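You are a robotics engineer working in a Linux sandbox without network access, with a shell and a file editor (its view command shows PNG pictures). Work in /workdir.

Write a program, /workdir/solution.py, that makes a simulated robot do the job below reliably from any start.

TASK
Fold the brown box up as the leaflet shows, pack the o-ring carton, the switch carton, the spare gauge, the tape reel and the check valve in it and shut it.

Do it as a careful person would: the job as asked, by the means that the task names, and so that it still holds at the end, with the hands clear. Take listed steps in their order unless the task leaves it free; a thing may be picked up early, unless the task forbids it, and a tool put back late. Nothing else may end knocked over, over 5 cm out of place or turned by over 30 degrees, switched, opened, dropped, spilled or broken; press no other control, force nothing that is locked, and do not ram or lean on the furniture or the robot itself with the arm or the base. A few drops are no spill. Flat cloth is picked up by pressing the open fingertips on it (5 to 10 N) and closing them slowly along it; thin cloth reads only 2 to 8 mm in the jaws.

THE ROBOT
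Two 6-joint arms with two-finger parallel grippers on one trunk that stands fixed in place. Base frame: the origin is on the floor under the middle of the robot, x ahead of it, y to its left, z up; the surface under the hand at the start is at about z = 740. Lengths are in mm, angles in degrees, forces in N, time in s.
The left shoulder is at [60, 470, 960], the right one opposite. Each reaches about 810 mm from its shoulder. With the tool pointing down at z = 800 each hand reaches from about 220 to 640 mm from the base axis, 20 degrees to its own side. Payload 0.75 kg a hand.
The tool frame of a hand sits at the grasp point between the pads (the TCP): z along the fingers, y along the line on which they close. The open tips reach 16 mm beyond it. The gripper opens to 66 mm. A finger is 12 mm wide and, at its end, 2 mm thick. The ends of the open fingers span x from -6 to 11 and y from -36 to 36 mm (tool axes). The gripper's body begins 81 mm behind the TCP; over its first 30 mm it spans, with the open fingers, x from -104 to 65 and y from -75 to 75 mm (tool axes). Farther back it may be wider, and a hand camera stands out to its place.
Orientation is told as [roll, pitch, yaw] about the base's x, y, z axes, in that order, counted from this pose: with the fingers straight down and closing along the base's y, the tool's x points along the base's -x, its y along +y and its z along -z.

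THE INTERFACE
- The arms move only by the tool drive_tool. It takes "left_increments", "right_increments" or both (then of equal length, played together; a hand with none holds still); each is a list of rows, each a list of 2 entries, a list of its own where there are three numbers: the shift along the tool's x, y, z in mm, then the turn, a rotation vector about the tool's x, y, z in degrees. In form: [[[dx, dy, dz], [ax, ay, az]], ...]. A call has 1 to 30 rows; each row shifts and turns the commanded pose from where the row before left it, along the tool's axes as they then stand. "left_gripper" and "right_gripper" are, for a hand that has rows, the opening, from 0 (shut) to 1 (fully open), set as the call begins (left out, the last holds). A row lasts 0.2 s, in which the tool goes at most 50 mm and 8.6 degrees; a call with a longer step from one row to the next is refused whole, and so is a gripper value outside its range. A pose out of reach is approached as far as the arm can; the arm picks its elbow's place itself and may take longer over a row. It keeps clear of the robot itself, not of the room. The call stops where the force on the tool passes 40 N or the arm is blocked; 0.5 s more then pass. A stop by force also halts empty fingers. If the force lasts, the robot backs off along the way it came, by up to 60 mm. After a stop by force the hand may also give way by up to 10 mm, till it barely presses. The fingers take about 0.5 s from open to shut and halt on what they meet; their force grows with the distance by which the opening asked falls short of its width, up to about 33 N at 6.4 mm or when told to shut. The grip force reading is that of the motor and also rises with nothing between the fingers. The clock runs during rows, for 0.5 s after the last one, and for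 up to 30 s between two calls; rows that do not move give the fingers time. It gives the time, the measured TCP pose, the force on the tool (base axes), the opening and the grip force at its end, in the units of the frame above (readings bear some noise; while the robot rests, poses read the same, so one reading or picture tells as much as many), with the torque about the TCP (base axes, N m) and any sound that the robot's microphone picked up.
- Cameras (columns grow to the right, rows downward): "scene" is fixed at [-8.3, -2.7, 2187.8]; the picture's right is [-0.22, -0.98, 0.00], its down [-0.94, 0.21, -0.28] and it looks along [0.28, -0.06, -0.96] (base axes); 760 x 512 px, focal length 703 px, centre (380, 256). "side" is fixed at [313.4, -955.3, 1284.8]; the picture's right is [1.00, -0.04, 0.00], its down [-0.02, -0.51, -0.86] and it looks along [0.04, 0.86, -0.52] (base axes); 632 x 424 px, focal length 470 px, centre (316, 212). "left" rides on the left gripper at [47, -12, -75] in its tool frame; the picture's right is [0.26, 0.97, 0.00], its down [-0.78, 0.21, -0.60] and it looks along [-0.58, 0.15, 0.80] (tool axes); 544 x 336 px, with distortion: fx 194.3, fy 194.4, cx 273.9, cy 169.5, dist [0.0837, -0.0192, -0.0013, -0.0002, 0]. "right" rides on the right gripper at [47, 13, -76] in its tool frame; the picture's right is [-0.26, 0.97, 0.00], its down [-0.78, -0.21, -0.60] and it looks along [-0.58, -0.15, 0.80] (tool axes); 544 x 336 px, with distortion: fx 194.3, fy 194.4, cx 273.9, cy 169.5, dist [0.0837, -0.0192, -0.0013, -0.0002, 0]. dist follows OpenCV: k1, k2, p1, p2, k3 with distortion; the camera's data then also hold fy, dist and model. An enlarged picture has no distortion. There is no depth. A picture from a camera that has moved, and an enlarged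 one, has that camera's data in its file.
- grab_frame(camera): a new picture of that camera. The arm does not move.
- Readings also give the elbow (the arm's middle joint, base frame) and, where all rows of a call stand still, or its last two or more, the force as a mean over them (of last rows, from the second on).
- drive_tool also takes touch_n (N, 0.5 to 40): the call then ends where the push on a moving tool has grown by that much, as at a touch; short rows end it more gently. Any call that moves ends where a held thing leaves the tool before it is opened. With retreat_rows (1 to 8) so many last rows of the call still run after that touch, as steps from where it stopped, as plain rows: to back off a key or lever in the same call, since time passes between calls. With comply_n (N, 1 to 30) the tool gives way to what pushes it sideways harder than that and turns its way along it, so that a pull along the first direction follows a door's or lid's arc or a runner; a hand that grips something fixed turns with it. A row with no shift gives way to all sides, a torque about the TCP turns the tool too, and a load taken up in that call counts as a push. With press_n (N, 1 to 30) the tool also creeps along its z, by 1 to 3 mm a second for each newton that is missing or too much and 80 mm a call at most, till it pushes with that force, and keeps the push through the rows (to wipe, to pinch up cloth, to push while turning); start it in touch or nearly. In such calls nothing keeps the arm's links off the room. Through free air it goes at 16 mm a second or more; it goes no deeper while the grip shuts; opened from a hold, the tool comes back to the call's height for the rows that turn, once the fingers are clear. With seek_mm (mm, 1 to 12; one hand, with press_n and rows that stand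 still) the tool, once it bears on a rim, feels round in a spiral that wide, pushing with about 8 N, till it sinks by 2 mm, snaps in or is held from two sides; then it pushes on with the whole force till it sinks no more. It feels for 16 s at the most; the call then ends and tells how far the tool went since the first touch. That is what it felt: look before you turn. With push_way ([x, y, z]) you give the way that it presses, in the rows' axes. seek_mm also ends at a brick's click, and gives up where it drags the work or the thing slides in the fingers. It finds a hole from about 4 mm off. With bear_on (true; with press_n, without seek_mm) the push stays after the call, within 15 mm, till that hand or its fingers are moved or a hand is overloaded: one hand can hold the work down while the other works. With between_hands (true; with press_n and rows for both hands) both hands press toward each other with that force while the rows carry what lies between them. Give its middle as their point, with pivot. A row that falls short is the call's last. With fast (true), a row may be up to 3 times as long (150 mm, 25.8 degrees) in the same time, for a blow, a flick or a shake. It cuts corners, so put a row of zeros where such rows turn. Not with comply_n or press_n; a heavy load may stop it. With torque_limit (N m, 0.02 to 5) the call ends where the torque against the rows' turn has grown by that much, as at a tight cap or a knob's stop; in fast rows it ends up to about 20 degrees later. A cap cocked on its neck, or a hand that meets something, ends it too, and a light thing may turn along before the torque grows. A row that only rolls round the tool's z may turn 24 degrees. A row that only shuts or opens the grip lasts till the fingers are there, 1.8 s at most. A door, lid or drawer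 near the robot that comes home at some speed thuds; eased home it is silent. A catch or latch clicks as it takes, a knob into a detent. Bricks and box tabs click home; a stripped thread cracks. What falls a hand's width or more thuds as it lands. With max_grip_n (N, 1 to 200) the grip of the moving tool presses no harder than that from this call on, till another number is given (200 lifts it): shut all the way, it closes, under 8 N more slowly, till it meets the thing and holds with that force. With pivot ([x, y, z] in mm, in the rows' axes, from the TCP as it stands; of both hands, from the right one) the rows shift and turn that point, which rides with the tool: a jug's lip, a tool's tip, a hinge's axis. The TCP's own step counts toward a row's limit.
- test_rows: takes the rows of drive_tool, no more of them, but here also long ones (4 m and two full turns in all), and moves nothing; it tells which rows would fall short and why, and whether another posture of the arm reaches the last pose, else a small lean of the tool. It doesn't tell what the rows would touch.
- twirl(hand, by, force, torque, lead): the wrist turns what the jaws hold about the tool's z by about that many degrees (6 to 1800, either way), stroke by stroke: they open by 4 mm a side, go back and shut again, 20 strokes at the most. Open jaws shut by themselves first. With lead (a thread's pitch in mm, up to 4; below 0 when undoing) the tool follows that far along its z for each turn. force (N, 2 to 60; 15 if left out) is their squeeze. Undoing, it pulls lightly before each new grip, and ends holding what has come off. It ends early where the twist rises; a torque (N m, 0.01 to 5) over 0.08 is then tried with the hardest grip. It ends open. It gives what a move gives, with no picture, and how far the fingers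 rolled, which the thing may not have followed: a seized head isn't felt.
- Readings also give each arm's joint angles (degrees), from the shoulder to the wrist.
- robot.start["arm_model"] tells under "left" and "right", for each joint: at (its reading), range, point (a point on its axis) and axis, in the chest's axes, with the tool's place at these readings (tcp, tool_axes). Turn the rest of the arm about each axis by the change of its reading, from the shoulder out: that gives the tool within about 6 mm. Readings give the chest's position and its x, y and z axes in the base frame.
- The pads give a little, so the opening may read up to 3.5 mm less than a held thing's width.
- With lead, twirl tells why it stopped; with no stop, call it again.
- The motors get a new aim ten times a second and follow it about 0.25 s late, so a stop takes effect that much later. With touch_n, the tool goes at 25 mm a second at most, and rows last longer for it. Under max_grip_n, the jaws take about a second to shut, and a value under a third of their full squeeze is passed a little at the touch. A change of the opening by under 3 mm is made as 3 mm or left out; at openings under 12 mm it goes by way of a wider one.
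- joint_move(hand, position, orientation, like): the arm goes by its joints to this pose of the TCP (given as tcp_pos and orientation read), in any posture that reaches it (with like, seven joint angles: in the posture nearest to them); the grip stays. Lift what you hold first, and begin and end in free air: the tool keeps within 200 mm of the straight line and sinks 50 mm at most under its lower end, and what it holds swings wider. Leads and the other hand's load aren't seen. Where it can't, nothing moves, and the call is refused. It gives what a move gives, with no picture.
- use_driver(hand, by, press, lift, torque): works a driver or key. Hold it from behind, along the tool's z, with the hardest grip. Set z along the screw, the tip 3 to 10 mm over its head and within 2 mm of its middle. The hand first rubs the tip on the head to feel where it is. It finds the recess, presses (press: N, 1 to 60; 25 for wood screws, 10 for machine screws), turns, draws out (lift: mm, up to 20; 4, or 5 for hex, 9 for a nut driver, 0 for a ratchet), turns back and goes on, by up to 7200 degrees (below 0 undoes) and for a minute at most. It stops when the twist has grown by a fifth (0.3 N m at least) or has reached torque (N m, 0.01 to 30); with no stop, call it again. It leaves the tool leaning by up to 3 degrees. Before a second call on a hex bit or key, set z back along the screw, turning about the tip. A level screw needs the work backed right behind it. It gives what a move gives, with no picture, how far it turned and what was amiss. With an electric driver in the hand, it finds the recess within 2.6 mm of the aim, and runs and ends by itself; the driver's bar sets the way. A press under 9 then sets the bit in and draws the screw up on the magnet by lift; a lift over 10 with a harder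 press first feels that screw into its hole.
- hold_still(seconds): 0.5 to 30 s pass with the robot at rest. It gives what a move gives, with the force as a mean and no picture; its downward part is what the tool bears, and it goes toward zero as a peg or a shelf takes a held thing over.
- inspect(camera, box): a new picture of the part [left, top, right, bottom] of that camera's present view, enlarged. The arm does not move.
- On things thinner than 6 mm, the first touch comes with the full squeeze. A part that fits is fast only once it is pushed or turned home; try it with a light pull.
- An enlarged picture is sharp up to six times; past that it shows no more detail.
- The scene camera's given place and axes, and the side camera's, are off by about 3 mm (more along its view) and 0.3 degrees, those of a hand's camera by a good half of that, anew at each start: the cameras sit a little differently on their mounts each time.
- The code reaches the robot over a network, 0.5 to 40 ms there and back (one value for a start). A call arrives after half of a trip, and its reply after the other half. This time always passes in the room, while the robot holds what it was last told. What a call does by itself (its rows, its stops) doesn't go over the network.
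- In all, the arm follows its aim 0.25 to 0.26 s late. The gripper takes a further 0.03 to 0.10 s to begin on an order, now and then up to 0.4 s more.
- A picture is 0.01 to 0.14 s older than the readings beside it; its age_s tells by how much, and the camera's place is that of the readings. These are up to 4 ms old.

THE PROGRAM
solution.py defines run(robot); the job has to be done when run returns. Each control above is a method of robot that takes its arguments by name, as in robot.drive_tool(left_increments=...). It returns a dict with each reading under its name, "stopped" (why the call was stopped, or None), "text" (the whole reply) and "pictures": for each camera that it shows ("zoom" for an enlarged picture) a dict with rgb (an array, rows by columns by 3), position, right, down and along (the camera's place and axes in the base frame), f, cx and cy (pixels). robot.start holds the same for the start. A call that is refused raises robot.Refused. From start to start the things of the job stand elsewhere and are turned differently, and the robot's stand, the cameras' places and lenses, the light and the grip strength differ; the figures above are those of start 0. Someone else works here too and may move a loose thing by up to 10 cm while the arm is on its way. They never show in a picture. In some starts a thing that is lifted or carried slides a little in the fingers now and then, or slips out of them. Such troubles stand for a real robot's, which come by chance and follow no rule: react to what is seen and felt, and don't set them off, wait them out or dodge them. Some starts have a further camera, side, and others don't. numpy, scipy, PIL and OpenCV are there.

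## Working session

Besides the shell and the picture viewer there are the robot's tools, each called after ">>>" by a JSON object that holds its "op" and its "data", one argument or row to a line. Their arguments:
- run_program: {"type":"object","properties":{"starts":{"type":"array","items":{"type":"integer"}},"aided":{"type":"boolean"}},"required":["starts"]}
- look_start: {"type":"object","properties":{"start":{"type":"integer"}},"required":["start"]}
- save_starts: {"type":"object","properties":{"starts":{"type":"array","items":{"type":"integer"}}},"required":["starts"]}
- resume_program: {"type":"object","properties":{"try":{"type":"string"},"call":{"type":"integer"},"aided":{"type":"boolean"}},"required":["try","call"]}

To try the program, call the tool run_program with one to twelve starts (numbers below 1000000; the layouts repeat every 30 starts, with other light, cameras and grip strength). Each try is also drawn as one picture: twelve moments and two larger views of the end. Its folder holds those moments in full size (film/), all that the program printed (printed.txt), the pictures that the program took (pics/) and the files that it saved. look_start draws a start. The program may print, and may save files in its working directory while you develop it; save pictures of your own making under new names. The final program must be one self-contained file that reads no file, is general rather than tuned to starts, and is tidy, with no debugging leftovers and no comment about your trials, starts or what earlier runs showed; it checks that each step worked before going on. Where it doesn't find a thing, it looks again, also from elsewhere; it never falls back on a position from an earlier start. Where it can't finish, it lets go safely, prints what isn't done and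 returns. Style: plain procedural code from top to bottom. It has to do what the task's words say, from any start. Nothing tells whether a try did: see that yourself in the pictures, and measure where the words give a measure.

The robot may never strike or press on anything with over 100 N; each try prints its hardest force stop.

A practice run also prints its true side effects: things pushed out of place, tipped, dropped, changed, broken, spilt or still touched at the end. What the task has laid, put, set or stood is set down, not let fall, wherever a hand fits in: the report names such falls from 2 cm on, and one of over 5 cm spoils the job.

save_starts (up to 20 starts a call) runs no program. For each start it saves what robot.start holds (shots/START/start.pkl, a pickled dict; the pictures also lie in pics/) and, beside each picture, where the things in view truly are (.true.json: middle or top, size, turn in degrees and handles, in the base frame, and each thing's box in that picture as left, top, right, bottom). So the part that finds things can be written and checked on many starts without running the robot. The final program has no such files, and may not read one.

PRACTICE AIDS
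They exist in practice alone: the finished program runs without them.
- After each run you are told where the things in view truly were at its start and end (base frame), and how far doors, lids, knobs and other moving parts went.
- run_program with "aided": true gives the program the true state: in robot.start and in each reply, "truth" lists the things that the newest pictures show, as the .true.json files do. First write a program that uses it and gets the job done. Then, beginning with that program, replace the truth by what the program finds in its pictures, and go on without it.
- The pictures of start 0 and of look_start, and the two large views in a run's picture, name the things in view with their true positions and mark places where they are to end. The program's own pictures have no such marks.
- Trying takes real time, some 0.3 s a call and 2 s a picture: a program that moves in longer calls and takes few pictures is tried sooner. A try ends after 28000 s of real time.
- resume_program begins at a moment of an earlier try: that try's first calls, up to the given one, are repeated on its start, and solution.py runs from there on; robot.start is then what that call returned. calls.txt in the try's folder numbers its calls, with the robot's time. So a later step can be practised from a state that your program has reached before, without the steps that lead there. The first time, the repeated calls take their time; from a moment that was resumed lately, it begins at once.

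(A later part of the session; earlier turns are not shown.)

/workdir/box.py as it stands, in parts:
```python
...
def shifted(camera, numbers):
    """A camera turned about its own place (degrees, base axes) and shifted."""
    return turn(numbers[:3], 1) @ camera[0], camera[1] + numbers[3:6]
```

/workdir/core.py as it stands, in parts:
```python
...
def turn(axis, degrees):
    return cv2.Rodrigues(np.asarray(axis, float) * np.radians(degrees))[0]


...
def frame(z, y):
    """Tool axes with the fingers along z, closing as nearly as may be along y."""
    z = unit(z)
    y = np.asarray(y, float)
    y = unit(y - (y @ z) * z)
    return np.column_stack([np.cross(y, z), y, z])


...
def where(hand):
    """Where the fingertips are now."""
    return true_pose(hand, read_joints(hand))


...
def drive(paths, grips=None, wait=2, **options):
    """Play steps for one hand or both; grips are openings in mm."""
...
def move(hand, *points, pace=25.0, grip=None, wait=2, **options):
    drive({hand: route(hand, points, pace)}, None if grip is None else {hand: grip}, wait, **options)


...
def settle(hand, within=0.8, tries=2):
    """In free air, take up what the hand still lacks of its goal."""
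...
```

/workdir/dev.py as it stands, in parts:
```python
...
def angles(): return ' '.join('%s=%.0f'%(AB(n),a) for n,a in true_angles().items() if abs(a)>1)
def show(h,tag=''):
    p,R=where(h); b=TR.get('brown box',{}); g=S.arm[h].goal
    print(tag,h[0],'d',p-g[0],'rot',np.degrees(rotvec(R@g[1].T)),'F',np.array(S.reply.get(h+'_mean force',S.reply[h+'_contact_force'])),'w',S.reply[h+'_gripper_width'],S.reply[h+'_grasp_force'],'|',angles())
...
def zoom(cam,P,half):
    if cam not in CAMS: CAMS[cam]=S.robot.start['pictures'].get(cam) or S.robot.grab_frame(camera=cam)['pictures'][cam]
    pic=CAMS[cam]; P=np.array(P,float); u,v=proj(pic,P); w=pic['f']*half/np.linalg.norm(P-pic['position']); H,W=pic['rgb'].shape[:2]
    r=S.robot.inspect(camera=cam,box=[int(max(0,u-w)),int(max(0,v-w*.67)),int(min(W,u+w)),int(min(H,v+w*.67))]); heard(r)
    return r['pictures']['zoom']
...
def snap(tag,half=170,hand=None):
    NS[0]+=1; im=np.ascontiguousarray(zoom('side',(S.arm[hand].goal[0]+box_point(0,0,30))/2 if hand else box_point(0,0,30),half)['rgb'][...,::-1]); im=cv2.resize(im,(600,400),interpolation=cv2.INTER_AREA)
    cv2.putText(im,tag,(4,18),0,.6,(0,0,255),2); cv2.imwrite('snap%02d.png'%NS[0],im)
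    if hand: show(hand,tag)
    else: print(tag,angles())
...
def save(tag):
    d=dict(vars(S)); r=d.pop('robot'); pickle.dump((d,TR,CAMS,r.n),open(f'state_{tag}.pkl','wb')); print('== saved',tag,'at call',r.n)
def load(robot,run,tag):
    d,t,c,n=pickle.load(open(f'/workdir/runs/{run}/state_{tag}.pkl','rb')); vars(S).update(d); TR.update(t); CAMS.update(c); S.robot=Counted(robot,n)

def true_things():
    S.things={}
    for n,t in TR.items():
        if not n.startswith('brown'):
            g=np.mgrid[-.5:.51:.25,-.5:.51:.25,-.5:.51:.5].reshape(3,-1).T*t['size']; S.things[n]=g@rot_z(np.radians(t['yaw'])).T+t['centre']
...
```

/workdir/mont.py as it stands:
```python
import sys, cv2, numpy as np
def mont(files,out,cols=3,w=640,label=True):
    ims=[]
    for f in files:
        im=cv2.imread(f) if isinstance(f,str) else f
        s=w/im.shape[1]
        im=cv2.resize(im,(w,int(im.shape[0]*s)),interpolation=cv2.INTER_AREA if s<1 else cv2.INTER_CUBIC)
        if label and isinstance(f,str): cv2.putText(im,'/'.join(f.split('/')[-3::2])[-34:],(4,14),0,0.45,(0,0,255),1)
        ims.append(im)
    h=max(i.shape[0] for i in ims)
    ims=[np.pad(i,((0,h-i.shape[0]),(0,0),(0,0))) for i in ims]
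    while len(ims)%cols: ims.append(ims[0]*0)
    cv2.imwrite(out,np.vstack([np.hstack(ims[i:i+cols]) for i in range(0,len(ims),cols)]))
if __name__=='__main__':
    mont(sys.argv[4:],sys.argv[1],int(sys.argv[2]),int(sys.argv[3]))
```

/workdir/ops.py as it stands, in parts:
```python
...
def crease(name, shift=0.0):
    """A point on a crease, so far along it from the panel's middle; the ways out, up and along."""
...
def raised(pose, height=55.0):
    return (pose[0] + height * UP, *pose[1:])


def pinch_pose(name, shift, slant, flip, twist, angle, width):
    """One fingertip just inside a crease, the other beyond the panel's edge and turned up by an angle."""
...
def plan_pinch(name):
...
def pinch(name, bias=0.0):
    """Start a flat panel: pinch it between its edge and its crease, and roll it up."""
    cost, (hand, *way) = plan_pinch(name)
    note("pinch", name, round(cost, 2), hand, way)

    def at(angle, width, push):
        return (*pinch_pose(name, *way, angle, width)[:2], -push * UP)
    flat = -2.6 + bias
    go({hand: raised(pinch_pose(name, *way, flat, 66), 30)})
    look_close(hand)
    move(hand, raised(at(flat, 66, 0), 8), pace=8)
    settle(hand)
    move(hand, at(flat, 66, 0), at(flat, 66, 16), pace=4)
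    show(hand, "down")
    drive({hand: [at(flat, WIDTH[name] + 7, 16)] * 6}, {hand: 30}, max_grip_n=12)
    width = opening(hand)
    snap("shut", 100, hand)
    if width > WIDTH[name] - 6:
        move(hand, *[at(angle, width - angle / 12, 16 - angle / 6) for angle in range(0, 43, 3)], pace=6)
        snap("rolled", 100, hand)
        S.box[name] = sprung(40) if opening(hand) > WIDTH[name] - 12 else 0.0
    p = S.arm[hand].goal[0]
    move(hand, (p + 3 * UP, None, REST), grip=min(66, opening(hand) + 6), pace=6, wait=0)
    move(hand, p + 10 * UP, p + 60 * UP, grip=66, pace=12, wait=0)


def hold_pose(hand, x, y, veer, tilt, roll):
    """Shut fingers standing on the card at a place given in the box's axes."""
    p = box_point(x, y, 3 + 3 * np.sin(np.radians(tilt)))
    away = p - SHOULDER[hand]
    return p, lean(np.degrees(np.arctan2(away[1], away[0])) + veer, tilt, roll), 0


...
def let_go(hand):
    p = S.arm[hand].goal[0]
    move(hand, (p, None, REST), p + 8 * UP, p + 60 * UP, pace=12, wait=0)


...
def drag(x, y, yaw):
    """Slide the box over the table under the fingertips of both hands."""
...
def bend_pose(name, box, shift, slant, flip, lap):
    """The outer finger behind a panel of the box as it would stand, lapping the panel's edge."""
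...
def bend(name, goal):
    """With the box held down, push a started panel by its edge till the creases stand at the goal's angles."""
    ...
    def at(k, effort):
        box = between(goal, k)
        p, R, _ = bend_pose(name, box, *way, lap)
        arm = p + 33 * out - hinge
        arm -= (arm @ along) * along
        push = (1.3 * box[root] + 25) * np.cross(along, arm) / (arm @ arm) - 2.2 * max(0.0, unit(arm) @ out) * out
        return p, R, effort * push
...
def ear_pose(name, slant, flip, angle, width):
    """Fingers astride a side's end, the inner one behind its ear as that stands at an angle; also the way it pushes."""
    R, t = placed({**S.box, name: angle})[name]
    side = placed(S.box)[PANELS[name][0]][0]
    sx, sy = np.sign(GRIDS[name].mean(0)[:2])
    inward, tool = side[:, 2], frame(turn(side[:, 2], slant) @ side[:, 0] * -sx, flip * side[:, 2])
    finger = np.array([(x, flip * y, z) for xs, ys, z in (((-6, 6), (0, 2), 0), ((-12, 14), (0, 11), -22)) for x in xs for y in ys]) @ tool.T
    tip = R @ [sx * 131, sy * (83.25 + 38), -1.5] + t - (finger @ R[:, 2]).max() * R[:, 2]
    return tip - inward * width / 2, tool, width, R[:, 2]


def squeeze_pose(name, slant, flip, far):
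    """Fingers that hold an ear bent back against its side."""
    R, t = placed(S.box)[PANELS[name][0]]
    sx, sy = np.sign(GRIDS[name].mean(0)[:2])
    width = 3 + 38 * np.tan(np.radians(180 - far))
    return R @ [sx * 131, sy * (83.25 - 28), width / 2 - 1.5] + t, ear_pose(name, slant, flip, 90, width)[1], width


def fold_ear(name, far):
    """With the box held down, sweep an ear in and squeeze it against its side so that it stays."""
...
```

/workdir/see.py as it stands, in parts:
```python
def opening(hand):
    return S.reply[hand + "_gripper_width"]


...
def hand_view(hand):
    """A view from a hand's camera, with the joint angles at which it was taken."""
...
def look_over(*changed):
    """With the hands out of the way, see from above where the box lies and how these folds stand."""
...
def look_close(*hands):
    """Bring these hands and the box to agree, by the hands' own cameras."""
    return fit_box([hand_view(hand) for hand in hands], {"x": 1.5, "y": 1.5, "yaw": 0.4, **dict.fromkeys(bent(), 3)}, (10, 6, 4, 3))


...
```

>>> {"op": "resume_program", "data": {
  "try": "025_start11",
  "call": 34,
  "aided": true
}}

```text
start 11: the program crashed; ended at 273 s after 83 calls; force stops 0; side effects: none; picture: runs/028_start11/film.png
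truly, at the start (base frame, mm): brown box middle [451.0, 29.0, 741.0], turned 180.0 degrees; o-ring carton middle [356.0, 317.0, 750.0], turned 5.0 degrees; brown box inside top [451.0, 27.0, 743.0], turned 180.0 degrees; switch carton middle [476.0, -413.0, 750.0], turned 175.0 degrees; spare gauge middle [365.0, -374.0, 751.0], turned -156.0 degrees; tape reel middle [500.0, 465.0, 748.0], turned 98.0 degrees; check valve middle [576.0, -376.0, 750.0], turned -162.0 degrees; brown box right front ear middle [324.0, 142.0, 741.0], turned to -0.0 degrees (shut 90.0, open 0.0); brown box right side middle [323.0, 29.0, 741.0], turned to 0.0 degrees (shut 90.0, open 0.0); brown box front wall middle [452.0, 142.0, 741.0], turned to -0.0 degrees (shut 90.0, open 0.0); brown box right back ear middle [323.0, -83.0, 741.0], turned to 0.0 degrees (shut 90.0, open 0.0); brown box right lid wing middle [333.0, -195.0, 741.0], turned to 0.0 degrees (shut 90.0, open 0.0); brown box wall top middle [452.0, 172.0, 741.0], turned to -0.0 degrees (shut 90.0, open 0.0); brown box inner wall middle [452.0, 201.0, 741.0], turned to -0.0 degrees (shut 90.0, open 0.0); brown box back wall middle [451.0, -85.0, 741.0], turned to -0.0 degrees (shut 90.0, open 0.0); brown box lid middle [450.0, -193.0, 741.0], turned to 0.0 degrees (shut 90.0, open 0.0)
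truly, at the end (base frame, mm): brown box middle [424.0, 58.0, 741.0], turned -177.0 degrees; o-ring carton middle [356.0, 317.0, 750.0], turned 5.0 degrees; brown box inside top [424.0, 57.0, 743.0], turned -177.0 degrees; switch carton middle [476.0, -413.0, 750.0], turned 175.0 degrees; spare gauge middle [365.0, -374.0, 751.0], turned -156.0 degrees; tape reel middle [500.0, 465.0, 748.0], turned 98.0 degrees; check valve middle [576.0, -376.0, 750.0], turned -162.0 degrees; brown box right front ear middle [308.0, 166.0, 767.0], turned to -3.5 degrees (shut 90.0, open 0.0); brown box back wall middle [429.0, -55.0, 741.0], turned to 0.0 degrees (shut 90.0, open 0.0); brown box right side middle [315.0, 53.0, 767.0], turned to 74.7 degrees (shut 90.0, open 0.0); brown box left side middle [552.0, 65.0, 741.0], turned to 0.0 degrees (shut 90.0, open 0.0); brown box left back ear middle [557.0, -48.0, 742.0], turned to 0.1 degrees (shut 90.0, open 0.0); brown box front wall middle [418.0, 172.0, 742.0], turned to 0.1 degrees (shut 90.0, open 0.0); brown box wall top middle [417.0, 201.0, 742.0], turned to -0.0 degrees (shut 90.0, open 0.0); brown box right back ear middle [319.0, -59.0, 767.0], turned to -3.5 degrees (shut 90.0, open 0.0); brown box inner wall middle [416.0, 231.0, 742.0], turned to -0.0 degrees (shut 90.0, open 0.0)
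truly, parts that move: brown box right front ear turns from 90 (shut) to 0 (open) degrees: -0 at the start, -16.3 to -0 on the way, -3.5 at the end; brown box right side turns from 90 (shut) to 0 (open) degrees: 0 at the start, 0 to 142.5 on the way, 74.7 at the end; brown box front wall turns from 90 (shut) to 0 (open) degrees: -0 at the start, -0 to 0.2 on the way, 0.1 at the end; brown box right back ear turns from 90 (shut) to 0 (open) degrees: 0 at the start, -16.3 to 0.1 on the way, -3.5 at the end; brown box right lid wing turns from 90 (shut) to 0 (open) degrees: 0 at the start, 0 to 0.1 on the way, 0.1 at the end; brown box wall top turns from 90 (shut) to 0 (open) degrees: -0 at the start, -0 to -0 on the way, -0 at the end; brown box inner wall turns from 90 (shut) to 0 (open) degrees: -0 at the start, -0 to -0 on the way, -0 at the end; brown box back wall turns from 90 (shut) to 0 (open) degrees: -0 at the start, -0 to 0.1 on the way, 0 at the end
1.9 17.5] w 51.8 7.5 | S+=43
look04 s 465 [] err [-2.7  3.1  0.8] S+=17(18)
look05 ss 625 [] err [-2.7  3.3  0.7] S+=18(18)
bend side+ 1.13 right [-40, -7, -1] ('left', -60, -60, -40, 45, 0)
look06 r 162 [ 0.  -0.  -0.   0.4 -0.1 -0.1] err [-2.7  3.6  0.6] S+=18(18)
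half r d [12.9 -3.8  2.1] rot [-0.5 -2.3  0.2] F [-7.1 -2.3  0.9] w 65.9 0.3 | S+=91
far r d [ 9.1 -7.3  1.7] rot [-1.4 -1.8  0.6] F [-11.2  -8.5   9.5] w 65.9 0.4 | FE+=-16 S+=142 BE+=-16
look07 s 390 [] err [-2.8  3.  -0.1] S+=72(75) FE+=0(-4) BE+=0(-4)
look08 ss 457 [] err [-2.8  3.1 -0.1] S+=72(75) FE+=-4(-4) BE+=-2(-4)
pinch side- 1.21 left [-30, -21, 1, 28]
look09 l 181 [ 0.   0.1  0.  -0.1 -0.  -0. ] err [-2.7  3.1 -0.1] S+=72(75) FE+=-4(-4) BE+=-2(-4)
down l d [-1.8 -0.3  0.6] rot [ 2.7 -1.7 -1.9] F [ 2.1 -4.8 19.2] w 65.3 0.1 | FE+=-4 S+=75 BE+=-4
shut l d [-2.6  3.9  0.8] rot [ 3.3 -2.  -2.3] F [ 5.7 -5.7 10.8] w 59.1 10.4 | FE+=-4 S+=75 BE+=-4
rolled l d [-7.3  3.9 -9.1] rot [-2.4  2.8  3.8] F [-2.7  5.  10.7] w 29.2 0.0 | FE+=-4 S+=75 BE+=-4
look10 s 402 [] err [-3.   2.7  0.9] S+=73(75) FE+=-4(-4) BE+=-3(-4)
look11 ss 591 [] err [-2.9  2.8  0.9] S+=73(75) S-=3(0) FE+=-4(-4) BE+=-3(-4)
bend side- 0.85 left [-40, -21, -1] ('right', 60, 60, 20, 25, -90)
look12 l 69 [-0.  -0.   0.  -0.1 -0.   0. ] err [-2.8  2.7  0.8] S+=73(75) FE+=-4(-4) BE+=-3(-4)
half l d [-15.7 -14.2   1.3] rot [-0.5  1.7 -1.2] F [ 4.6 -2.9 -1.4] w 65.9 0.2 | FE+=-4 S+=75 BE+=-4
far l d [-15.5  -6.9  -5. ] rot [ 0.5  1.4 -1.8] F [ 1.9 -1.3 -0. ] w 65.9 0.0 | FE+=-4 S+=75 BE+=-4
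look13 s 273 [] err [-3.2  3.6  0.1] S+=73(75) S-=75(0) FE+=-5(-4) BE+=-4(-4)
look14 ss 567 [] err [-3.3  3.8  0.2] S+=73(75) S-=2(0) FE+=-5(-4) FE-=-6(0) BE+=-4(-4) BE-=-6(0)
== saved sides at call 115
ear front ear+ 21.16 left [35, 1] ('right', -55, 45, 20, 25, 90)
  !! left hand out of reach, approached as far as the arm can: row 3 (row 3: the arm would meet the robot's body; short by 6.0 mm and 0.0 degrees)
Traceback (most recent call last):
  File "solution.py", line 9, in run
    fold_ear('front ear+',150); look_over('front ear+','side+')
    ~~~~~~~~^^^^^^^^^^^^^^^^^^
  File "<string>", line 258, in fold_ear
  File "<string>", line 63, in go
  File "<string>", line 192, in drive
<run_path>.Trouble: a pose is out of reach
```

```bash
cd /workdir; head -9 runs/028_start11/printed.txt; python3 mont.py v/a.png 3 600 runs/028_start11/snap0[1-6].png
```

```text
drag {'x': 400, 'y': 68, 'yaw': np.float64(183.0)} {'left': ('left', 0, -30, 0, 15, -90), 'right': ('right', 0, 190, 0, 15, -90)}
look01 s 468 [] err [-3.2  3.3  0.3] 
look02 s 465 [] err [-3.2  3.3  0.3] 
pinch side+ 0.0 left [0, 0, -1, 0]
look03 l 216 [-0.   0.  -0.1  0.2  0.2 -0.1] err [-3.9  3.8  0.3] 
down l d [ 0.5 -0.1  0. ] rot [-0.1  0.2  0.5] F [ 1.5 -2.1 17.7] w 65.3 0.1 | 
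shut l d [-0.3  0.3  0.2] rot [0.1 0.5 0.3] F [-2.3  2.7 19.9] w 59.1 9.3 | 
rolled l d [-1.5  0.3 -0.2] rot [ 1.1 -2.7 -3.2] F [-7.3  1.9 17.5] w 51.8 7.5 | S+=43
look04 s 465 [] err [-2.7  3.1  0.8] S+=17(18)
```

View /workdir/v/a.png

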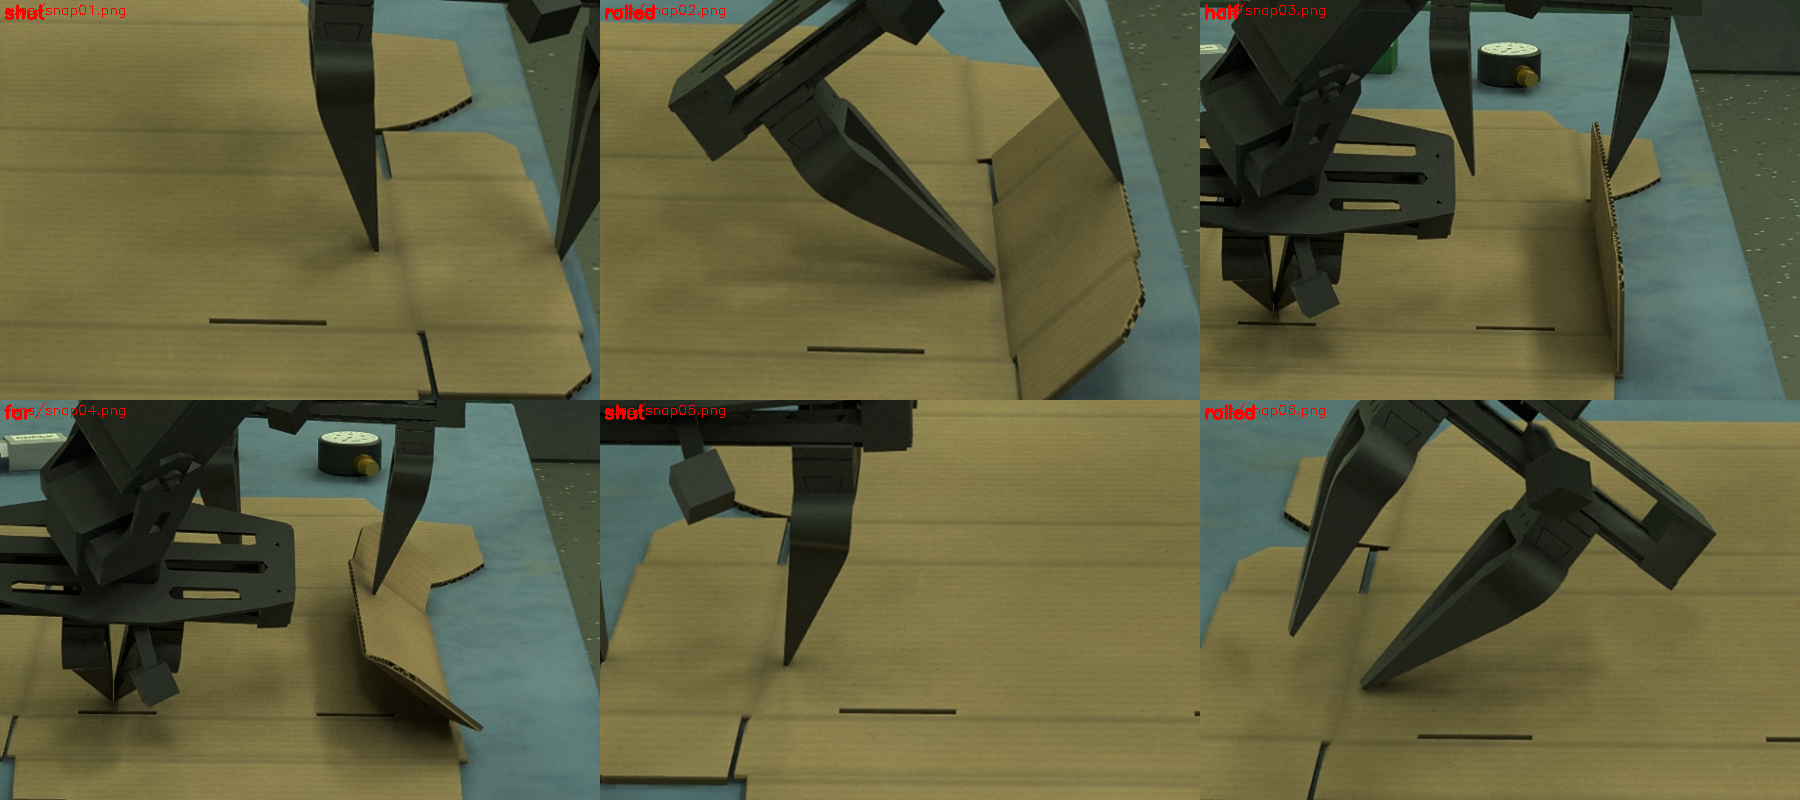

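```bash
cd /workdir; python3 - <<'EOF'
s=open('ops.py').read()
s=s.replace('''    show(hand, "down")
''','''    _, out, _, along = crease(name)
    for _ in range(3):
        y = where(hand)[1][:, 1]
        high = np.degrees(np.arcsin(y[2] * np.sign(y @ out))) + 2.6 - bias
        show(hand, "down %.1f" % high)
        if abs(high) < 0.4:
            break
        flat -= np.clip(high, -1.5, 1.5)
        move(hand, at(flat, 66, 16))
''')
s=s.replace('''        move(hand, *[at(angle, width - angle / 12, 16 - angle / 6) for angle in range(0, 43, 3)], pace=6)
''','''        for a0 in (0, 15, 30):
            move(hand, *[at(angle, width - angle / 12, 16 - angle / 6) for angle in range(a0, a0 + 13, 3)], pace=6)
            show(hand, "roll")
''')
s=s.replace('''    inward, tool = side[:, 2], frame(turn(side[:, 2], slant) @ side[:, 0] * -sx, flip * side[:, 2])
''','''    side = turn(side[:, 1], -sx * (90 - S.box[PANELS[name][0]]) * np.clip(1.5 - angle / 80, 0, 1)) @ side
    inward, tool = side[:, 2], frame(turn(side[:, 2], slant) @ side[:, 0] * -sx, flip * side[:, 2])
''')
s=s.replace("ear_pose(name, slant, flip, 90, width)[1]","ear_pose(name, slant, flip, 120, width)[1]")
s=s.replace("push = (1.3 * box[root] + 25)","push = (1.0 * box[root] + 15)")
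open('ops.py','w').write(s)
EOF
cat > solution.py <<'EOF'
for f in ('core','box','plan','see','ops','dev'): exec(open(f'/workdir/{f}.py').read())
def run(robot):
    load(robot,'025_start11','cal'); true_things()
    drag(410,68,183); look_over(); save('dragged')
    for s in '-+':
        pinch('side'+s); look_over('side'+s)
        if S.box['side'+s]<8: return
        bend('side'+s,{'side'+s:145}); look_over('side'+s,'front ear'+s,'back ear'+s)
    save('sides')
    fold_ear('front ear+',150); look_over('front ear+','side+')
EOF
```

```text
(no output)
```

>>> {"op": "resume_program", "data": {
  "try": "025_start11",
  "call": 34,
  "aided": true
}}

```text
start 11: the program ran to its end; ended at 133 s after 29 calls; force stops 0; side effects: none; picture: runs/029_start11/film.png
truly, at the start (base frame, mm): brown box middle [451.0, 29.0, 741.0], turned 180.0 degrees; o-ring carton middle [356.0, 317.0, 750.0], turned 5.0 degrees; brown box inside top [451.0, 27.0, 743.0], turned 180.0 degrees; switch carton middle [476.0, -413.0, 750.0], turned 175.0 degrees; spare gauge middle [365.0, -374.0, 751.0], turned -156.0 degrees; tape reel middle [500.0, 465.0, 748.0], turned 98.0 degrees; check valve middle [576.0, -376.0, 750.0], turned -162.0 degrees; brown box right front ear middle [324.0, 142.0, 741.0], turned to -0.0 degrees (shut 90.0, open 0.0); brown box right side middle [323.0, 29.0, 741.0], turned to 0.0 degrees (shut 90.0, open 0.0); brown box front wall middle [452.0, 142.0, 741.0], turned to -0.0 degrees (shut 90.0, open 0.0); brown box right back ear middle [323.0, -83.0, 741.0], turned to 0.0 degrees (shut 90.0, open 0.0); brown box right lid wing middle [333.0, -195.0, 741.0], turned to 0.0 degrees (shut 90.0, open 0.0); brown box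 wall top middle [452.0, 172.0, 741.0], turned to -0.0 degrees (shut 90.0, open 0.0); brown box inner wall middle [452.0, 201.0, 741.0], turned to -0.0 degrees (shut 90.0, open 0.0); brown box back wall middle [451.0, -85.0, 741.0], turned to -0.0 degrees (shut 90.0, open 0.0); brown box lid middle [450.0, -193.0, 741.0], turned to 0.0 degrees (shut 90.0, open 0.0)
truly, at the end (base frame, mm): brown box middle [423.0, 65.0, 742.0], turned -179.0 degrees; o-ring carton middle [356.0, 317.0, 750.0], turned 5.0 degrees; brown box inside top [423.0, 63.0, 743.0], turned -179.0 degrees; switch carton middle [476.0, -413.0, 750.0], turned 175.0 degrees; spare gauge middle [365.0, -374.0, 751.0], turned -156.0 degrees; tape reel middle [500.0, 465.0, 748.0], turned 98.0 degrees; check valve middle [576.0, -376.0, 750.0], turned -162.0 degrees; brown box lid flap middle [429.0, -260.0, 742.0], turned to 0.0 degrees (shut 90.0, open 0.0); brown box inner wall middle [420.0, 237.0, 742.0], turned to -0.0 degrees (shut 90.0, open 0.0)
truly, parts that move: brown box right front ear turns from 90 (shut) to 0 (open) degrees: -0 at the start, -0 to -0 on the way, -0 at the end; brown box right side turns from 90 (shut) to 0 (open) degrees: 0 at the start, 0 to 0 on the way, 0 at the end; brown box front wall turns from 90 (shut) to 0 (open) degrees: -0 at the start, -0 to -0 on the way, 0 at the end; brown box right back ear turns from 90 (shut) to 0 (open) degrees: 0 at the start, 0 to 0 on the way, 0 at the end; brown box right lid wing turns from 90 (shut) to 0 (open) degrees: 0 at the start, 0 to 0.2 on the way, 0.2 at the end; brown box wall top turns from 90 (shut) to 0 (open) degrees: -0 at the start, -0 to -0 on the way, 0 at the end; brown box inner wall turns from 90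 (shut) to 0 (open) degrees: -0 at the start, -0 to -0 on the way, -0 at the end; brown box back wall turns from 90 (shut) to 0 (open) degrees: -0 at the start, -0 to -0 on the way, -0 at the end
drag {'x': 410, 'y': 68, 'yaw': np.float64(183.0)} {'left': ('left', 0, -30, 0, 15, -90), 'right': ('right', 0, 190, 0, 15, -90)}
look01 s 467 [] err [-2.8  3.2  0.5] 
look02 s 466 [] err [-2.8  3.2  0.5] 
== saved dragged at call 43
pinch side- 1.2 left [-30, -21, 1, 28]
look03 l 185 [-0.   0.   0.   0.1  0.1 -0. ] err [-2.8  3.   0.5] 
down 2.3 l d [-0.8 -0.8  1.4] rot [ 2.8 -2.3 -2.4] F [ 6.1 -7.8 18.7] w 65.1 0.1 | 
down 1.1 l d [-0.8 -0.5  1.3] rot [ 3.2 -2.6 -2.4] F [-0.7 -3.1 18.1] w 65.3 0.0 | 
down 0.3 l d [-0.6 -0.4  1.6] rot [ 3.4 -2.9 -2.6] F [-4.1 -1.5 19.6] w 65.6 0.2 | 
shut l d [-0.9  3.4  1.4] rot [ 3.8 -2.9 -2.6] F [ 3.8 -5.6 11.7] w 59.7 9.8 | 
roll l d [-9.4  4.2 -2.8] rot [ 1.8  1.4 -0.4] F [-0.5  0.9 11.5] w 35.6 0.7 | 
roll l d [-8.   4.7 -6.2] rot [-0.6  2.6  2. ] F [ 1.8 -0.2  7.2] w 29.7 0.1 | 
roll l d [-6.1  4.5 -9.1] rot [-2.2  2.9  3.3] F [-3.6  6.2 11.7] w 29.2 0.1 | 
rolled l d [-6.1  4.5 -9.1] rot [-2.2  2.9  3.3] F [-3.6  6.2 11.7] w 29.2 0.1 | 
look04 s 467 [] err [-2.7  2.7  0.4] 
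look05 ss 658 [] err [-2.6  2.8  0.4] S-=3(0)
```

```bash
cd /workdir; cat > solution.py <<'EOF'
for f in ('core','box','plan','see','ops','dev'): exec(open(f'/workdir/{f}.py').read())
def close_up(P,tag,half=30):
    NS[0]+=1; im=np.ascontiguousarray(zoom('side',P,half)['rgb'][...,::-1]); im=cv2.resize(im,(600,400),interpolation=cv2.INTER_AREA)
    cv2.putText(im,tag,(4,380),0,.6,(0,0,255),2); cv2.imwrite('snap%02d.png'%NS[0],im)
def run(robot):
    load(robot,'029_start11','dragged'); name='side-'
    cost, (hand, *way) = plan_pinch(name); print(way)
    def at(angle, width, push):
        return (*pinch_pose(name, *way, angle, width)[:2], -push * UP)
    flat = -2.6
    go({hand: raised(pinch_pose(name, *way, flat, 66), 30)})
    look_close(hand)
    move(hand, raised(at(flat, 66, 0), 8), pace=8)
    settle(hand); show(hand,'hover')
    move(hand, at(flat, 66, 0), at(flat, 66, 16), pace=4)
    _, out, _, along = crease(name)
    def roll(R): y=R[:,1]; return np.degrees(np.arcsin(y[2] * np.sign(y @ out)))
    for k in range(7):
        v=hand_view(hand); b=dict(S.box)
        num,dbt,ag=fit([v],lambda n:(b,[shifted(v.camera,n)]),[3,3,3,6,6,6],(10,6,4,3))
        Rt=turn(num[:3],1)@where(hand)[1]; pt=shifted(v.camera,num)[1]-Rt@(S.mount[hand][1]+S.slip[hand])
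        show(hand,'cmd %.1f read %.2f cam %.2f'%(flat,roll(where(hand)[1]),roll(Rt))); print('    ',num,dbt.round(2),'tip',pt-where(hand)[0],pt[2])
        if k in (0,2,6): close_up(at(flat,66,0)[0],'%.1f'%flat,55)
        flat-=1.2; move(hand, at(flat, 66, 16))
EOF
```

```text
(no output)
```

>>> {"op": "resume_program", "data": {
  "try": "029_start11",
  "call": 43,
  "aided": true
}}

```text
start 11: the program ran to its end; ended at 121 s after 23 calls; force stops 0; side effects: none; picture: runs/030_start11/film.png
truly, at the start (base frame, mm): brown box middle [451.0, 29.0, 741.0], turned 180.0 degrees; o-ring carton middle [356.0, 317.0, 750.0], turned 5.0 degrees; brown box inside top [451.0, 27.0, 743.0], turned 180.0 degrees; switch carton middle [476.0, -413.0, 750.0], turned 175.0 degrees; spare gauge middle [365.0, -374.0, 751.0], turned -156.0 degrees; tape reel middle [500.0, 465.0, 748.0], turned 98.0 degrees; check valve middle [576.0, -376.0, 750.0], turned -162.0 degrees; brown box right front ear middle [324.0, 142.0, 741.0], turned to -0.0 degrees (shut 90.0, open 0.0); brown box right side middle [323.0, 29.0, 741.0], turned to 0.0 degrees (shut 90.0, open 0.0); brown box front wall middle [452.0, 142.0, 741.0], turned to -0.0 degrees (shut 90.0, open 0.0); brown box right back ear middle [323.0, -83.0, 741.0], turned to 0.0 degrees (shut 90.0, open 0.0); brown box right lid wing middle [333.0, -195.0, 741.0], turned to 0.0 degrees (shut 90.0, open 0.0); brown box wall top middle [452.0, 172.0, 741.0], turned to -0.0 degrees (shut 90.0, open 0.0); brown box inner wall middle [452.0, 201.0, 741.0], turned to -0.0 degrees (shut 90.0, open 0.0); brown box back wall middle [451.0, -85.0, 741.0], turned to -0.0 degrees (shut 90.0,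 open 0.0); brown box lid middle [450.0, -193.0, 741.0], turned to 0.0 degrees (shut 90.0, open 0.0)
truly, at the end (base frame, mm): brown box middle [420.0, 65.0, 741.0], turned -179.0 degrees; o-ring carton middle [356.0, 317.0, 750.0], turned 5.0 degrees; brown box inside top [420.0, 64.0, 743.0], turned -179.0 degrees; switch carton middle [476.0, -413.0, 750.0], turned 175.0 degrees; spare gauge middle [365.0, -374.0, 751.0], turned -156.0 degrees; tape reel middle [500.0, 465.0, 748.0], turned 98.0 degrees; check valve middle [576.0, -376.0, 750.0], turned -162.0 degrees; brown box left side middle [549.0, 68.0, 742.0], turned to 0.1 degrees (shut 90.0, open 0.0); brown box left front ear middle [546.0, 180.0, 742.0], turned to 0.0 degrees (shut 90.0, open 0.0); brown box left back ear middle [551.0, -45.0, 742.0], turned to 0.1 degrees (shut 90.0, open 0.0); brown box front wall middle [418.0, 179.0, 742.0], turned to 0.1 degrees (shut 90.0, open 0.0); brown box wall top middle [417.0, 208.0, 742.0], turned to 0.0 degrees (shut 90.0, open 0.0); brown box back wall middle [423.0, -48.0, 741.0], turned to 0.0 degrees (shut 90.0, open 0.0); brown box inner wall middle [417.0, 238.0, 742.0], turned to 0.0 degrees (shut 90.0, open 0.0); box leaflet middle [762.0, 67.0, 873.0], turned -107.0 degrees; brown box left lid wing middle [543.0, -157.0, 742.0], turned to 0.2 degrees (shut 90.0, open 0.0)
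truly, parts that move: brown box right front ear turns from 90 (shut) to 0 (open) degrees: -0 at the start, -0 to -0 on the way, -0 at the end; brown box right side turns from 90 (shut) to 0 (open) degrees: 0 at the start, 0 to 0 on the way, 0 at the end; brown box front wall turns from 90 (shut) to 0 (open) degrees: -0 at the start, -0 to 0.1 on the way, 0.1 at the end; brown box right back ear turns from 90 (shut) to 0 (open) degrees: 0 at the start, 0 to 0 on the way, 0 at the end; brown box right lid wing turns from 90 (shut) to 0 (open) degrees: 0 at the start, 0 to 0.2 on the way, 0.2 at the end; brown box wall top turns from 90 (shut) to 0 (open) degrees: -0 at the start, -0 to -0 on the way, 0 at the end; brown box inner wall turns from 90 (shut) to 0 (open) degrees: -0 at the start, -0 to -0 on the way, 0 at the end; brown box back wall turns from 90 (shut) to 0 (open) degrees: -0 at the start, -0 to -0 on the way, 0 at the end
[-30, -21, 1, 28]
look01 l 181 [-0.   0.   0.   0.1  0.1 -0.1] err [-2.9  3.   0.5] 
hover l d [-0.  -1.9  0.8] rot [-0.3 -0.3 -0.4] F [ 1.  -0.1  0.4] w 65.6 0.1 | 
cmd -2.6 read -0.44 cam -0.40 l d [-0.6 -0.8  1. ] rot [ 2.4 -2.1 -2.1] F [ 6.2 -7.8 18.9] w 65.1 0.0 | 
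     [-0.  -0.  -0.1  0.5 -0.9  0.5] [0.1 0.1 0.1 0.5 2.  0.8] tip [ 0.1 -1.1  0.2] 744.453175162128
cmd -3.8 read -1.40 cam -1.33 l d [-0.7 -0.1  1.2] rot [ 2.7 -2.4 -2. ] F [-1.2 -3.2 17.9] w 65.6 0.1 | 
     [-0.  -0.1 -0.1  0.7 -1.4  0.5] [0.1 0.1 0.1 0.5 2.  0.7] tip [ 0.4 -1.6  0.4] 744.1352191520695
cmd -5.0 read -2.27 cam -2.23 l d [-0.4 -0.1  1.2] rot [ 3.2 -2.7 -2.4] F [-4.2 -1.7 19. ] w 65.6 0.0 | 
     [-0.  -0.  -0.1  0.7 -1.9  0.8] [0.1 0.1 0.1 0.4 1.2 0.7] tip [ 0.2 -1.9  0.5] 743.6719820380205
cmd -6.2 read -2.86 cam -2.84 l d [-0.   0.1  2.2] rot [ 3.4 -3.3 -3. ] F [-6.3  0.1 20. ] w 65.1 0.0 | 
     [-0.  -0.  -0.1  0.5 -1.9  0.6] [0.1 0.1 0.1 0.4 0.9 0.7] tip [ 0.1 -2.2  0.4] 743.8247259956252
cmd -7.4 read -3.73 cam -3.68 l d [0.4 0.4 3.4] rot [ 3.7 -3.7 -3.5] F [-6.8  1.1 21. ] w 64.8 0.1 | 
     [ 0.  -0.  -0.1  0.1 -1.9  0.8] [0.1 0.1 0.1 0.4 0.9 0.7] tip [-0.3 -2.2  0.5] 744.437929405166
cmd -8.6 read -4.58 cam -4.55 l d [0.6 0.1 4.5] rot [ 3.9 -4.  -3.1] F [-7.3  0.8 21.9] w 65.1 0.0 | 
     [ 0.  -0.  -0.1  0.4 -2.1  0.6] [0.1 0.1 0.1 0.4 0.8 0.7] tip [-0.3 -2.3  0.4] 744.8171955019975
cmd -9.8 read -4.58 cam -4.55 l d [0.9 0.1 5.2] rot [ 3.9 -5.2 -3.2] F [-7.   0.2 21.4] w 65.1 0.0 | 
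     [ 0.  -0.  -0.1  0.4 -1.9  0.5] [0.1 0.1 0.1 0.4 0.9 0.7] tip [-0.3 -2.2  0.3] 744.7280339499581
```

```bash
cd /workdir; python3 mont.py v/a.png 3 600 runs/030_start11/snap0[1-6].png
```

```text
(no output)
```

View /workdir/v/a.png

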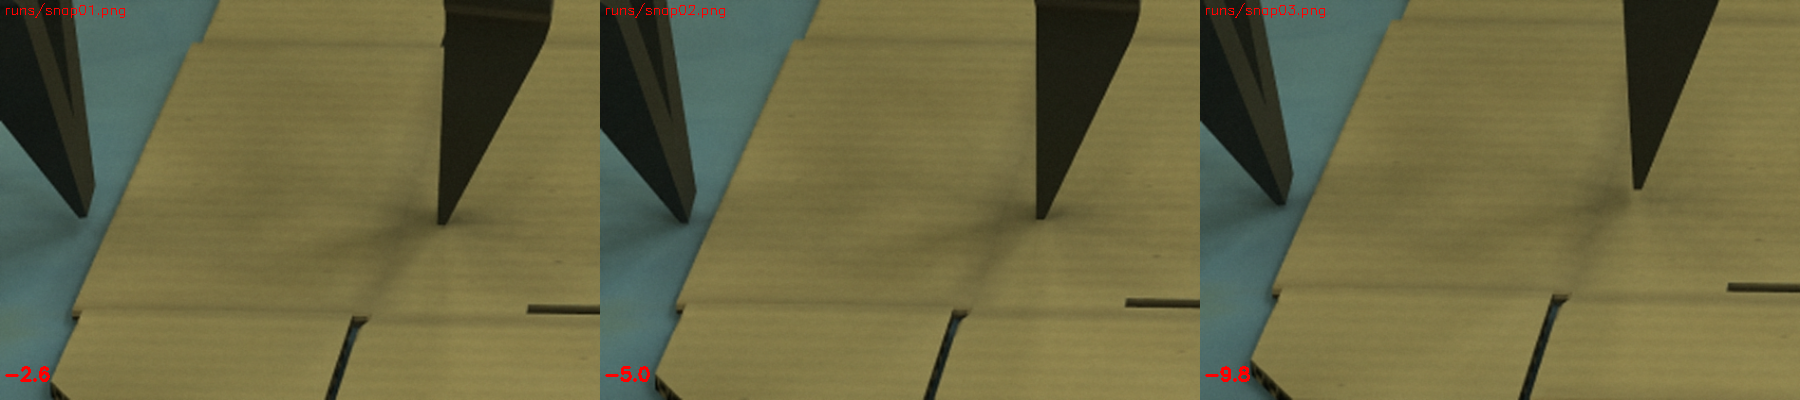

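```bash
cd /workdir; cat > solution.py <<'EOF'
for f in ('core','box','plan','see','ops','dev'): exec(open(f'/workdir/{f}.py').read())
def trial(name,hand,way,grip,press=16,top=15):
    def at(angle, width, push):
        return (*pinch_pose(name, *way, angle, width)[:2], -push * UP)
    flat = -2.6
    go({hand: raised(pinch_pose(name, *way, flat, 66), 20)})
    look_close(hand)
    move(hand, raised(at(flat, 66, 0), 6), pace=8); settle(hand)
    move(hand, at(flat, 66, 0), at(flat, 66, press), pace=4)
    _, out, _, along = crease(name)
    def roll(): y=where(hand)[1][:,1]; return np.degrees(np.arcsin(y[2] * np.sign(y @ out)))
    for _ in range(4):
        high=roll()+2.6
        if abs(high)<.3: break
        flat-=np.clip(high,-2,2); move(hand, at(flat, 66, press))
    log=['%.1f'%roll()]
    drive({hand: [at(flat, WIDTH[name] + 7, press)] * 6}, {hand: 30}, max_grip_n=grip); w=opening(hand); log+=['shut %.1f/%.1f'%(w,roll())]
    try:
        for a in range(0,top+1,3):
            move(hand,at(a+flat+2.6,w,press),pace=6); log+=['%.1f/%.0f'%(opening(hand),roll())]
            if opening(hand)<45: break
    except Trouble as e: log+=['stop']
    print('TRIAL',way,grip,press,*log); 
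    p = S.arm[hand].goal[0]
    move(hand, (p + 3 * UP, None, REST), grip=min(66, opening(hand) + 6), pace=6, wait=0)
    move(hand, p + 10 * UP, p + 40 * UP, grip=66, pace=12, wait=0)
def run(robot):
    load(robot,'029_start11','dragged'); name='side-'
    for way,grip,press in (((-30,-21,1,28),6,16),((-30,-21,1,0),12,16),((-30,-21,1,0),6,16),((-30,-21,1,0),4,10),((-30,-21,-1,0),6,16),((-30,-14,1,0),12,16)):
        trial(name,'left',way,grip,press)
    for way,grip,press in (((0,21,1,0),12,16),((0,-21,1,0),12,16),((0,-21,1,0),6,16),((0,-35,1,0),6,16)):
        trial('side+','left',way,grip,press)
EOF
```

```text
(no output)
```

>>> {"op": "resume_program", "data": {
  "try": "029_start11",
  "call": 43,
  "aided": true
}}

```text
start 11: the program ran to its end; ended at 327 s after 140 calls; force stops 0; side effects: none; picture: runs/031_start11/film.png
truly, at the start (base frame, mm): brown box middle [451.0, 29.0, 741.0], turned 180.0 degrees; o-ring carton middle [356.0, 317.0, 750.0], turned 5.0 degrees; brown box inside top [451.0, 27.0, 743.0], turned 180.0 degrees; switch carton middle [476.0, -413.0, 750.0], turned 175.0 degrees; spare gauge middle [365.0, -374.0, 751.0], turned -156.0 degrees; tape reel middle [500.0, 465.0, 748.0], turned 98.0 degrees; check valve middle [576.0, -376.0, 750.0], turned -162.0 degrees; brown box right front ear middle [324.0, 142.0, 741.0], turned to -0.0 degrees (shut 90.0, open 0.0); brown box right side middle [323.0, 29.0, 741.0], turned to 0.0 degrees (shut 90.0, open 0.0); brown box front wall middle [452.0, 142.0, 741.0], turned to -0.0 degrees (shut 90.0, open 0.0); brown box right back ear middle [323.0, -83.0, 741.0], turned to 0.0 degrees (shut 90.0, open 0.0); brown box right lid wing middle [333.0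, -195.0, 741.0], turned to 0.0 degrees (shut 90.0, open 0.0); brown box wall top middle [452.0, 172.0, 741.0], turned to -0.0 degrees (shut 90.0, open 0.0); brown box inner wall middle [452.0, 201.0, 741.0], turned to -0.0 degrees (shut 90.0, open 0.0); brown box back wall middle [451.0, -85.0, 741.0], turned to -0.0 degrees (shut 90.0, open 0.0); brown box lid middle [450.0, -193.0, 741.0], turned to 0.0 degrees (shut 90.0, open 0.0)
truly, at the end (base frame, mm): brown box middle [408.0, 77.0, 741.0], turned -174.0 degrees; o-ring carton middle [356.0, 317.0, 750.0], turned 5.0 degrees; brown box inside top [408.0, 75.0, 743.0], turned -174.0 degrees; switch carton middle [476.0, -413.0, 750.0], turned 175.0 degrees; spare gauge middle [365.0, -374.0, 751.0], turned -156.0 degrees; tape reel middle [500.0, 465.0, 748.0], turned 98.0 degrees; check valve middle [576.0, -376.0, 750.0], turned -162.0 degrees; brown box right side middle [280.0, 64.0, 742.0], turned to 0.1 degrees (shut 90.0, open 0.0); brown box right back ear middle [291.0, -48.0, 742.0], turned to 0.3 degrees (shut 90.0, open 0.0); brown box right front ear middle [269.0, 176.0, 742.0], turned to 0.5 degrees (shut 90.0, open 0.0); brown box back wall middle [419.0, -36.0, 742.0], turned to 0.0 degrees (shut 90.0, open 0.0); brown box front wall middle [396.0, 190.0, 742.0], turned to 0.0 degrees (shut 90.0, open 0.0); brown box wall top middle [393.0, 219.0, 742.0], turned to -0.0 degrees (shut 90.0, open 0.0); brown box right lid wing middle [313.0, -158.0, 742.0], turned to 0.2 degrees (shut 90.0, open 0.0); brown box inner wall middle [391.0, 249.0, 742.0], turned to -0.0 degrees (shut 90.0, open 0.0); brown box lid middle [430.0, -143.0, 742.0], turned to -0.0 degrees (shut 90.0, open 0.0)
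truly, parts that move: brown box right front ear turns from 90 (shut) to 0 (open) degrees: -0 at the start, -0 to 0.5 on the way, 0.5 at the end; brown box right side turns from 90 (shut) to 0 (open) degrees: 0 at the start, -0.2 to 10 on the way, 0.1 at the end; brown box front wall turns from 90 (shut) to 0 (open) degrees: -0 at the start, -0 to 0.3 on the way, 0 at the end; brown box right back ear turns from 90 (shut) to 0 (open) degrees: 0 at the start, 0 to 0.3 on the way, 0.3 at the end; brown box right lid wing turns from 90 (shut) to 0 (open) degrees: 0 at the start, 0 to 0.2 on the way, 0.2 at the end; brown box wall top turns from 90 (shut) to 0 (open) degrees: -0 at the start, -0 to -0 on the way, -0 at the end; brown box inner wall turns from 90 (shut) to 0 (open) degrees: -0 at the start, -0 to -0 on the way, -0 at the end; brown box back wall turns from 90 (shut) to 0 (open) degrees: -0 at the start, -0 to 0.1 on the way, 0 at the end
look01 l 190 [-0.   0.   0.   0.1  0.1 -0.1] err [-3.   2.9  0.5] 
TRIAL (-30, -21, 1, 28) 6 16 -2.4 shut 59.7/-2.3 59.7/-1 59.4/2 59.4/5 32.9/6
look02 l 185 [ 0.2  0.1  0.1  0.2 -0.2 -0.1] err [-5.  -0.1  0.4] 
TRIAL (-30, -21, 1, 0) 12 16 -2.5 shut 58.3/-2.3 58.1/-0 57.8/2 57.8/5 57.5/7 57.5/10 56.7/12
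look03 l 180 [-0.  -0.  -0.2 -0.1 -0.  -0.3] err [-2.9 -3.5 -0.1] 
TRIAL (-30, -21, 1, 0) 6 16 -2.4 shut 51.3/-2.6 48.6/-1 48.6/2 48.6/4 48.6/7 48.6/10 48.3/12
look04 l 152 [-0.2 -0.3 -0.3 -0.5  0.1 -0.3] err [ 2.8 -9.2 -0.6] 
TRIAL (-30, -21, 1, 0) 4 10 -2.4 shut 50.8/-1.8 50.0/0 50.0/3 50.0/5 50.0/8 30.2/10
look05 l 37 [-0.   0.1 -0.  -0.4 -0.2 -0.6] err [  2.1 -12.3  -1.4] 
TRIAL (-30, -21, -1, 0) 6 16 -2.6 shut 41.3/-2.3 38.3/-0
look06 l 83 [-0.1 -0.1 -0.1  0.2 -0.2  0.5] err [ 17.6 -14.1  -2.5] 
TRIAL (-30, -14, 1, 0) 12 16 -2.6 shut 44.3/-1.8 35.6/-0
look07 l 0 [0. 0. 0. 0. 0. 0.] err [ 19.6 -19.1  -2.5] 
TRIAL (0, 21, 1, 0) 12 16 -2.9 shut 48.1/-2.3 34.6/-1
look08 l 41 [-0.   0.1 -0.1 -0.8 -0.8 -0.5] err [  6.5 -15.   -3.3] 
TRIAL (0, -21, 1, 0) 12 16 -2.4 shut 58.9/-1.9 58.9/0 58.6/3 58.6/6 29.7/8
look09 l 48 [ 0.  -0.1 -0.1 -0.6 -0.2 -0.6] err [  8.2 -14.6  -3.1] 
TRIAL (0, -21, 1, 0) 6 16 -2.6 shut 57.5/-2.2 57.5/0 34.8/2
look10 l 39 [ 0.  -0.1 -0.  -0.2  0.1 -0.1] err [  8.3 -12.4  -3. ] 
  !! left hand out of reach, approached as far as the arm can: row 1 (row 1: joint 2 at its end (1 is at the shoulder); short by 3.0 mm and 2.0 degrees)
TRIAL (0, -35, 1, 0) 6 16 -2.7 shut 58.6/-2.2 58.6/-0 58.3/2 58.3/5 stop
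```

```bash
cd /workdir; cat > solution.py <<'EOF'
for f in ('core','box','plan','see','ops','dev'): exec(open(f'/workdir/{f}.py').read())
def trial(name,hand,way,hold,push,press,extra,tilt=0):
    _, out, _, along = crease(name)
    def at(angle,force,down=0,inward=0):
        p,R,_=bend_pose(name,{**S.box,name:angle},*way,0); T=turn(along,-tilt)
        p=p+33*out; p[2]=TABLE+5*abs(np.sin(np.radians(way[1])))+2*np.sin(np.radians(tilt))+52.9*np.sin(np.radians(angle))
        return p-inward*out-33*T@out,T@R,-force*out-down*UP+(0.04*angle)*UP
    go({hand: (at(0,0,0,-6)[0]+25*UP,at(0,0)[1],66), hold[0]: raised(hold_pose(*hold), 40)})
    look_close(hand); _, out, _, along = crease(name)
    p,R,_=hold_pose(*hold); move(hold[0],(p+8*UP,R),pace=12,wait=0); move(hold[0],p,(p,R,-press*UP),pace=4)
    move(hand,(at(0,0,0,-5)[0]+4*UP,at(0,0)[1]),pace=8); settle(hand)
    move(hand,at(0,0,0,-4),at(0,0,2,-4),pace=3); show(hand,'down')
    move(hand,at(0,2,1.5,0),at(0,push,1,0),pace=2); show(hand,'push')
    for a0 in (0,7):
        move(hand,*[at(a,push,0,extra*a/14) for a in range(a0+1,a0+8,1)],pace=3); hand_view(hand); show(hand,'lift')
    print('TRIAL',way,push,press,extra,tilt,angles(),np.array(TR['brown box']['centre']),TR['brown box']['yaw'])
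    p=S.arm[hand].goal[0]; move(hand,(p+5*out,None,REST),p+5*out+40*UP,pace=10); let_go(hold[0]); look_over()
def run(robot):
    load(robot,'029_start11','dragged')
    trial('side-','left',(-20,-21,1),('right',20,40,0,25,-90),5,20,4)
    trial('side-','left',(-20,-21,1),('right',20,40,0,25,-90),7,25,2,15)
    trial('side+','left',(-20,0,1),('right',-40,40,0,25,-90),5,20,4)
    trial('side+','left',(-20,21,1),('right',-40,40,0,25,-90),5,20,4)
EOF
```

```text
(no output)
```

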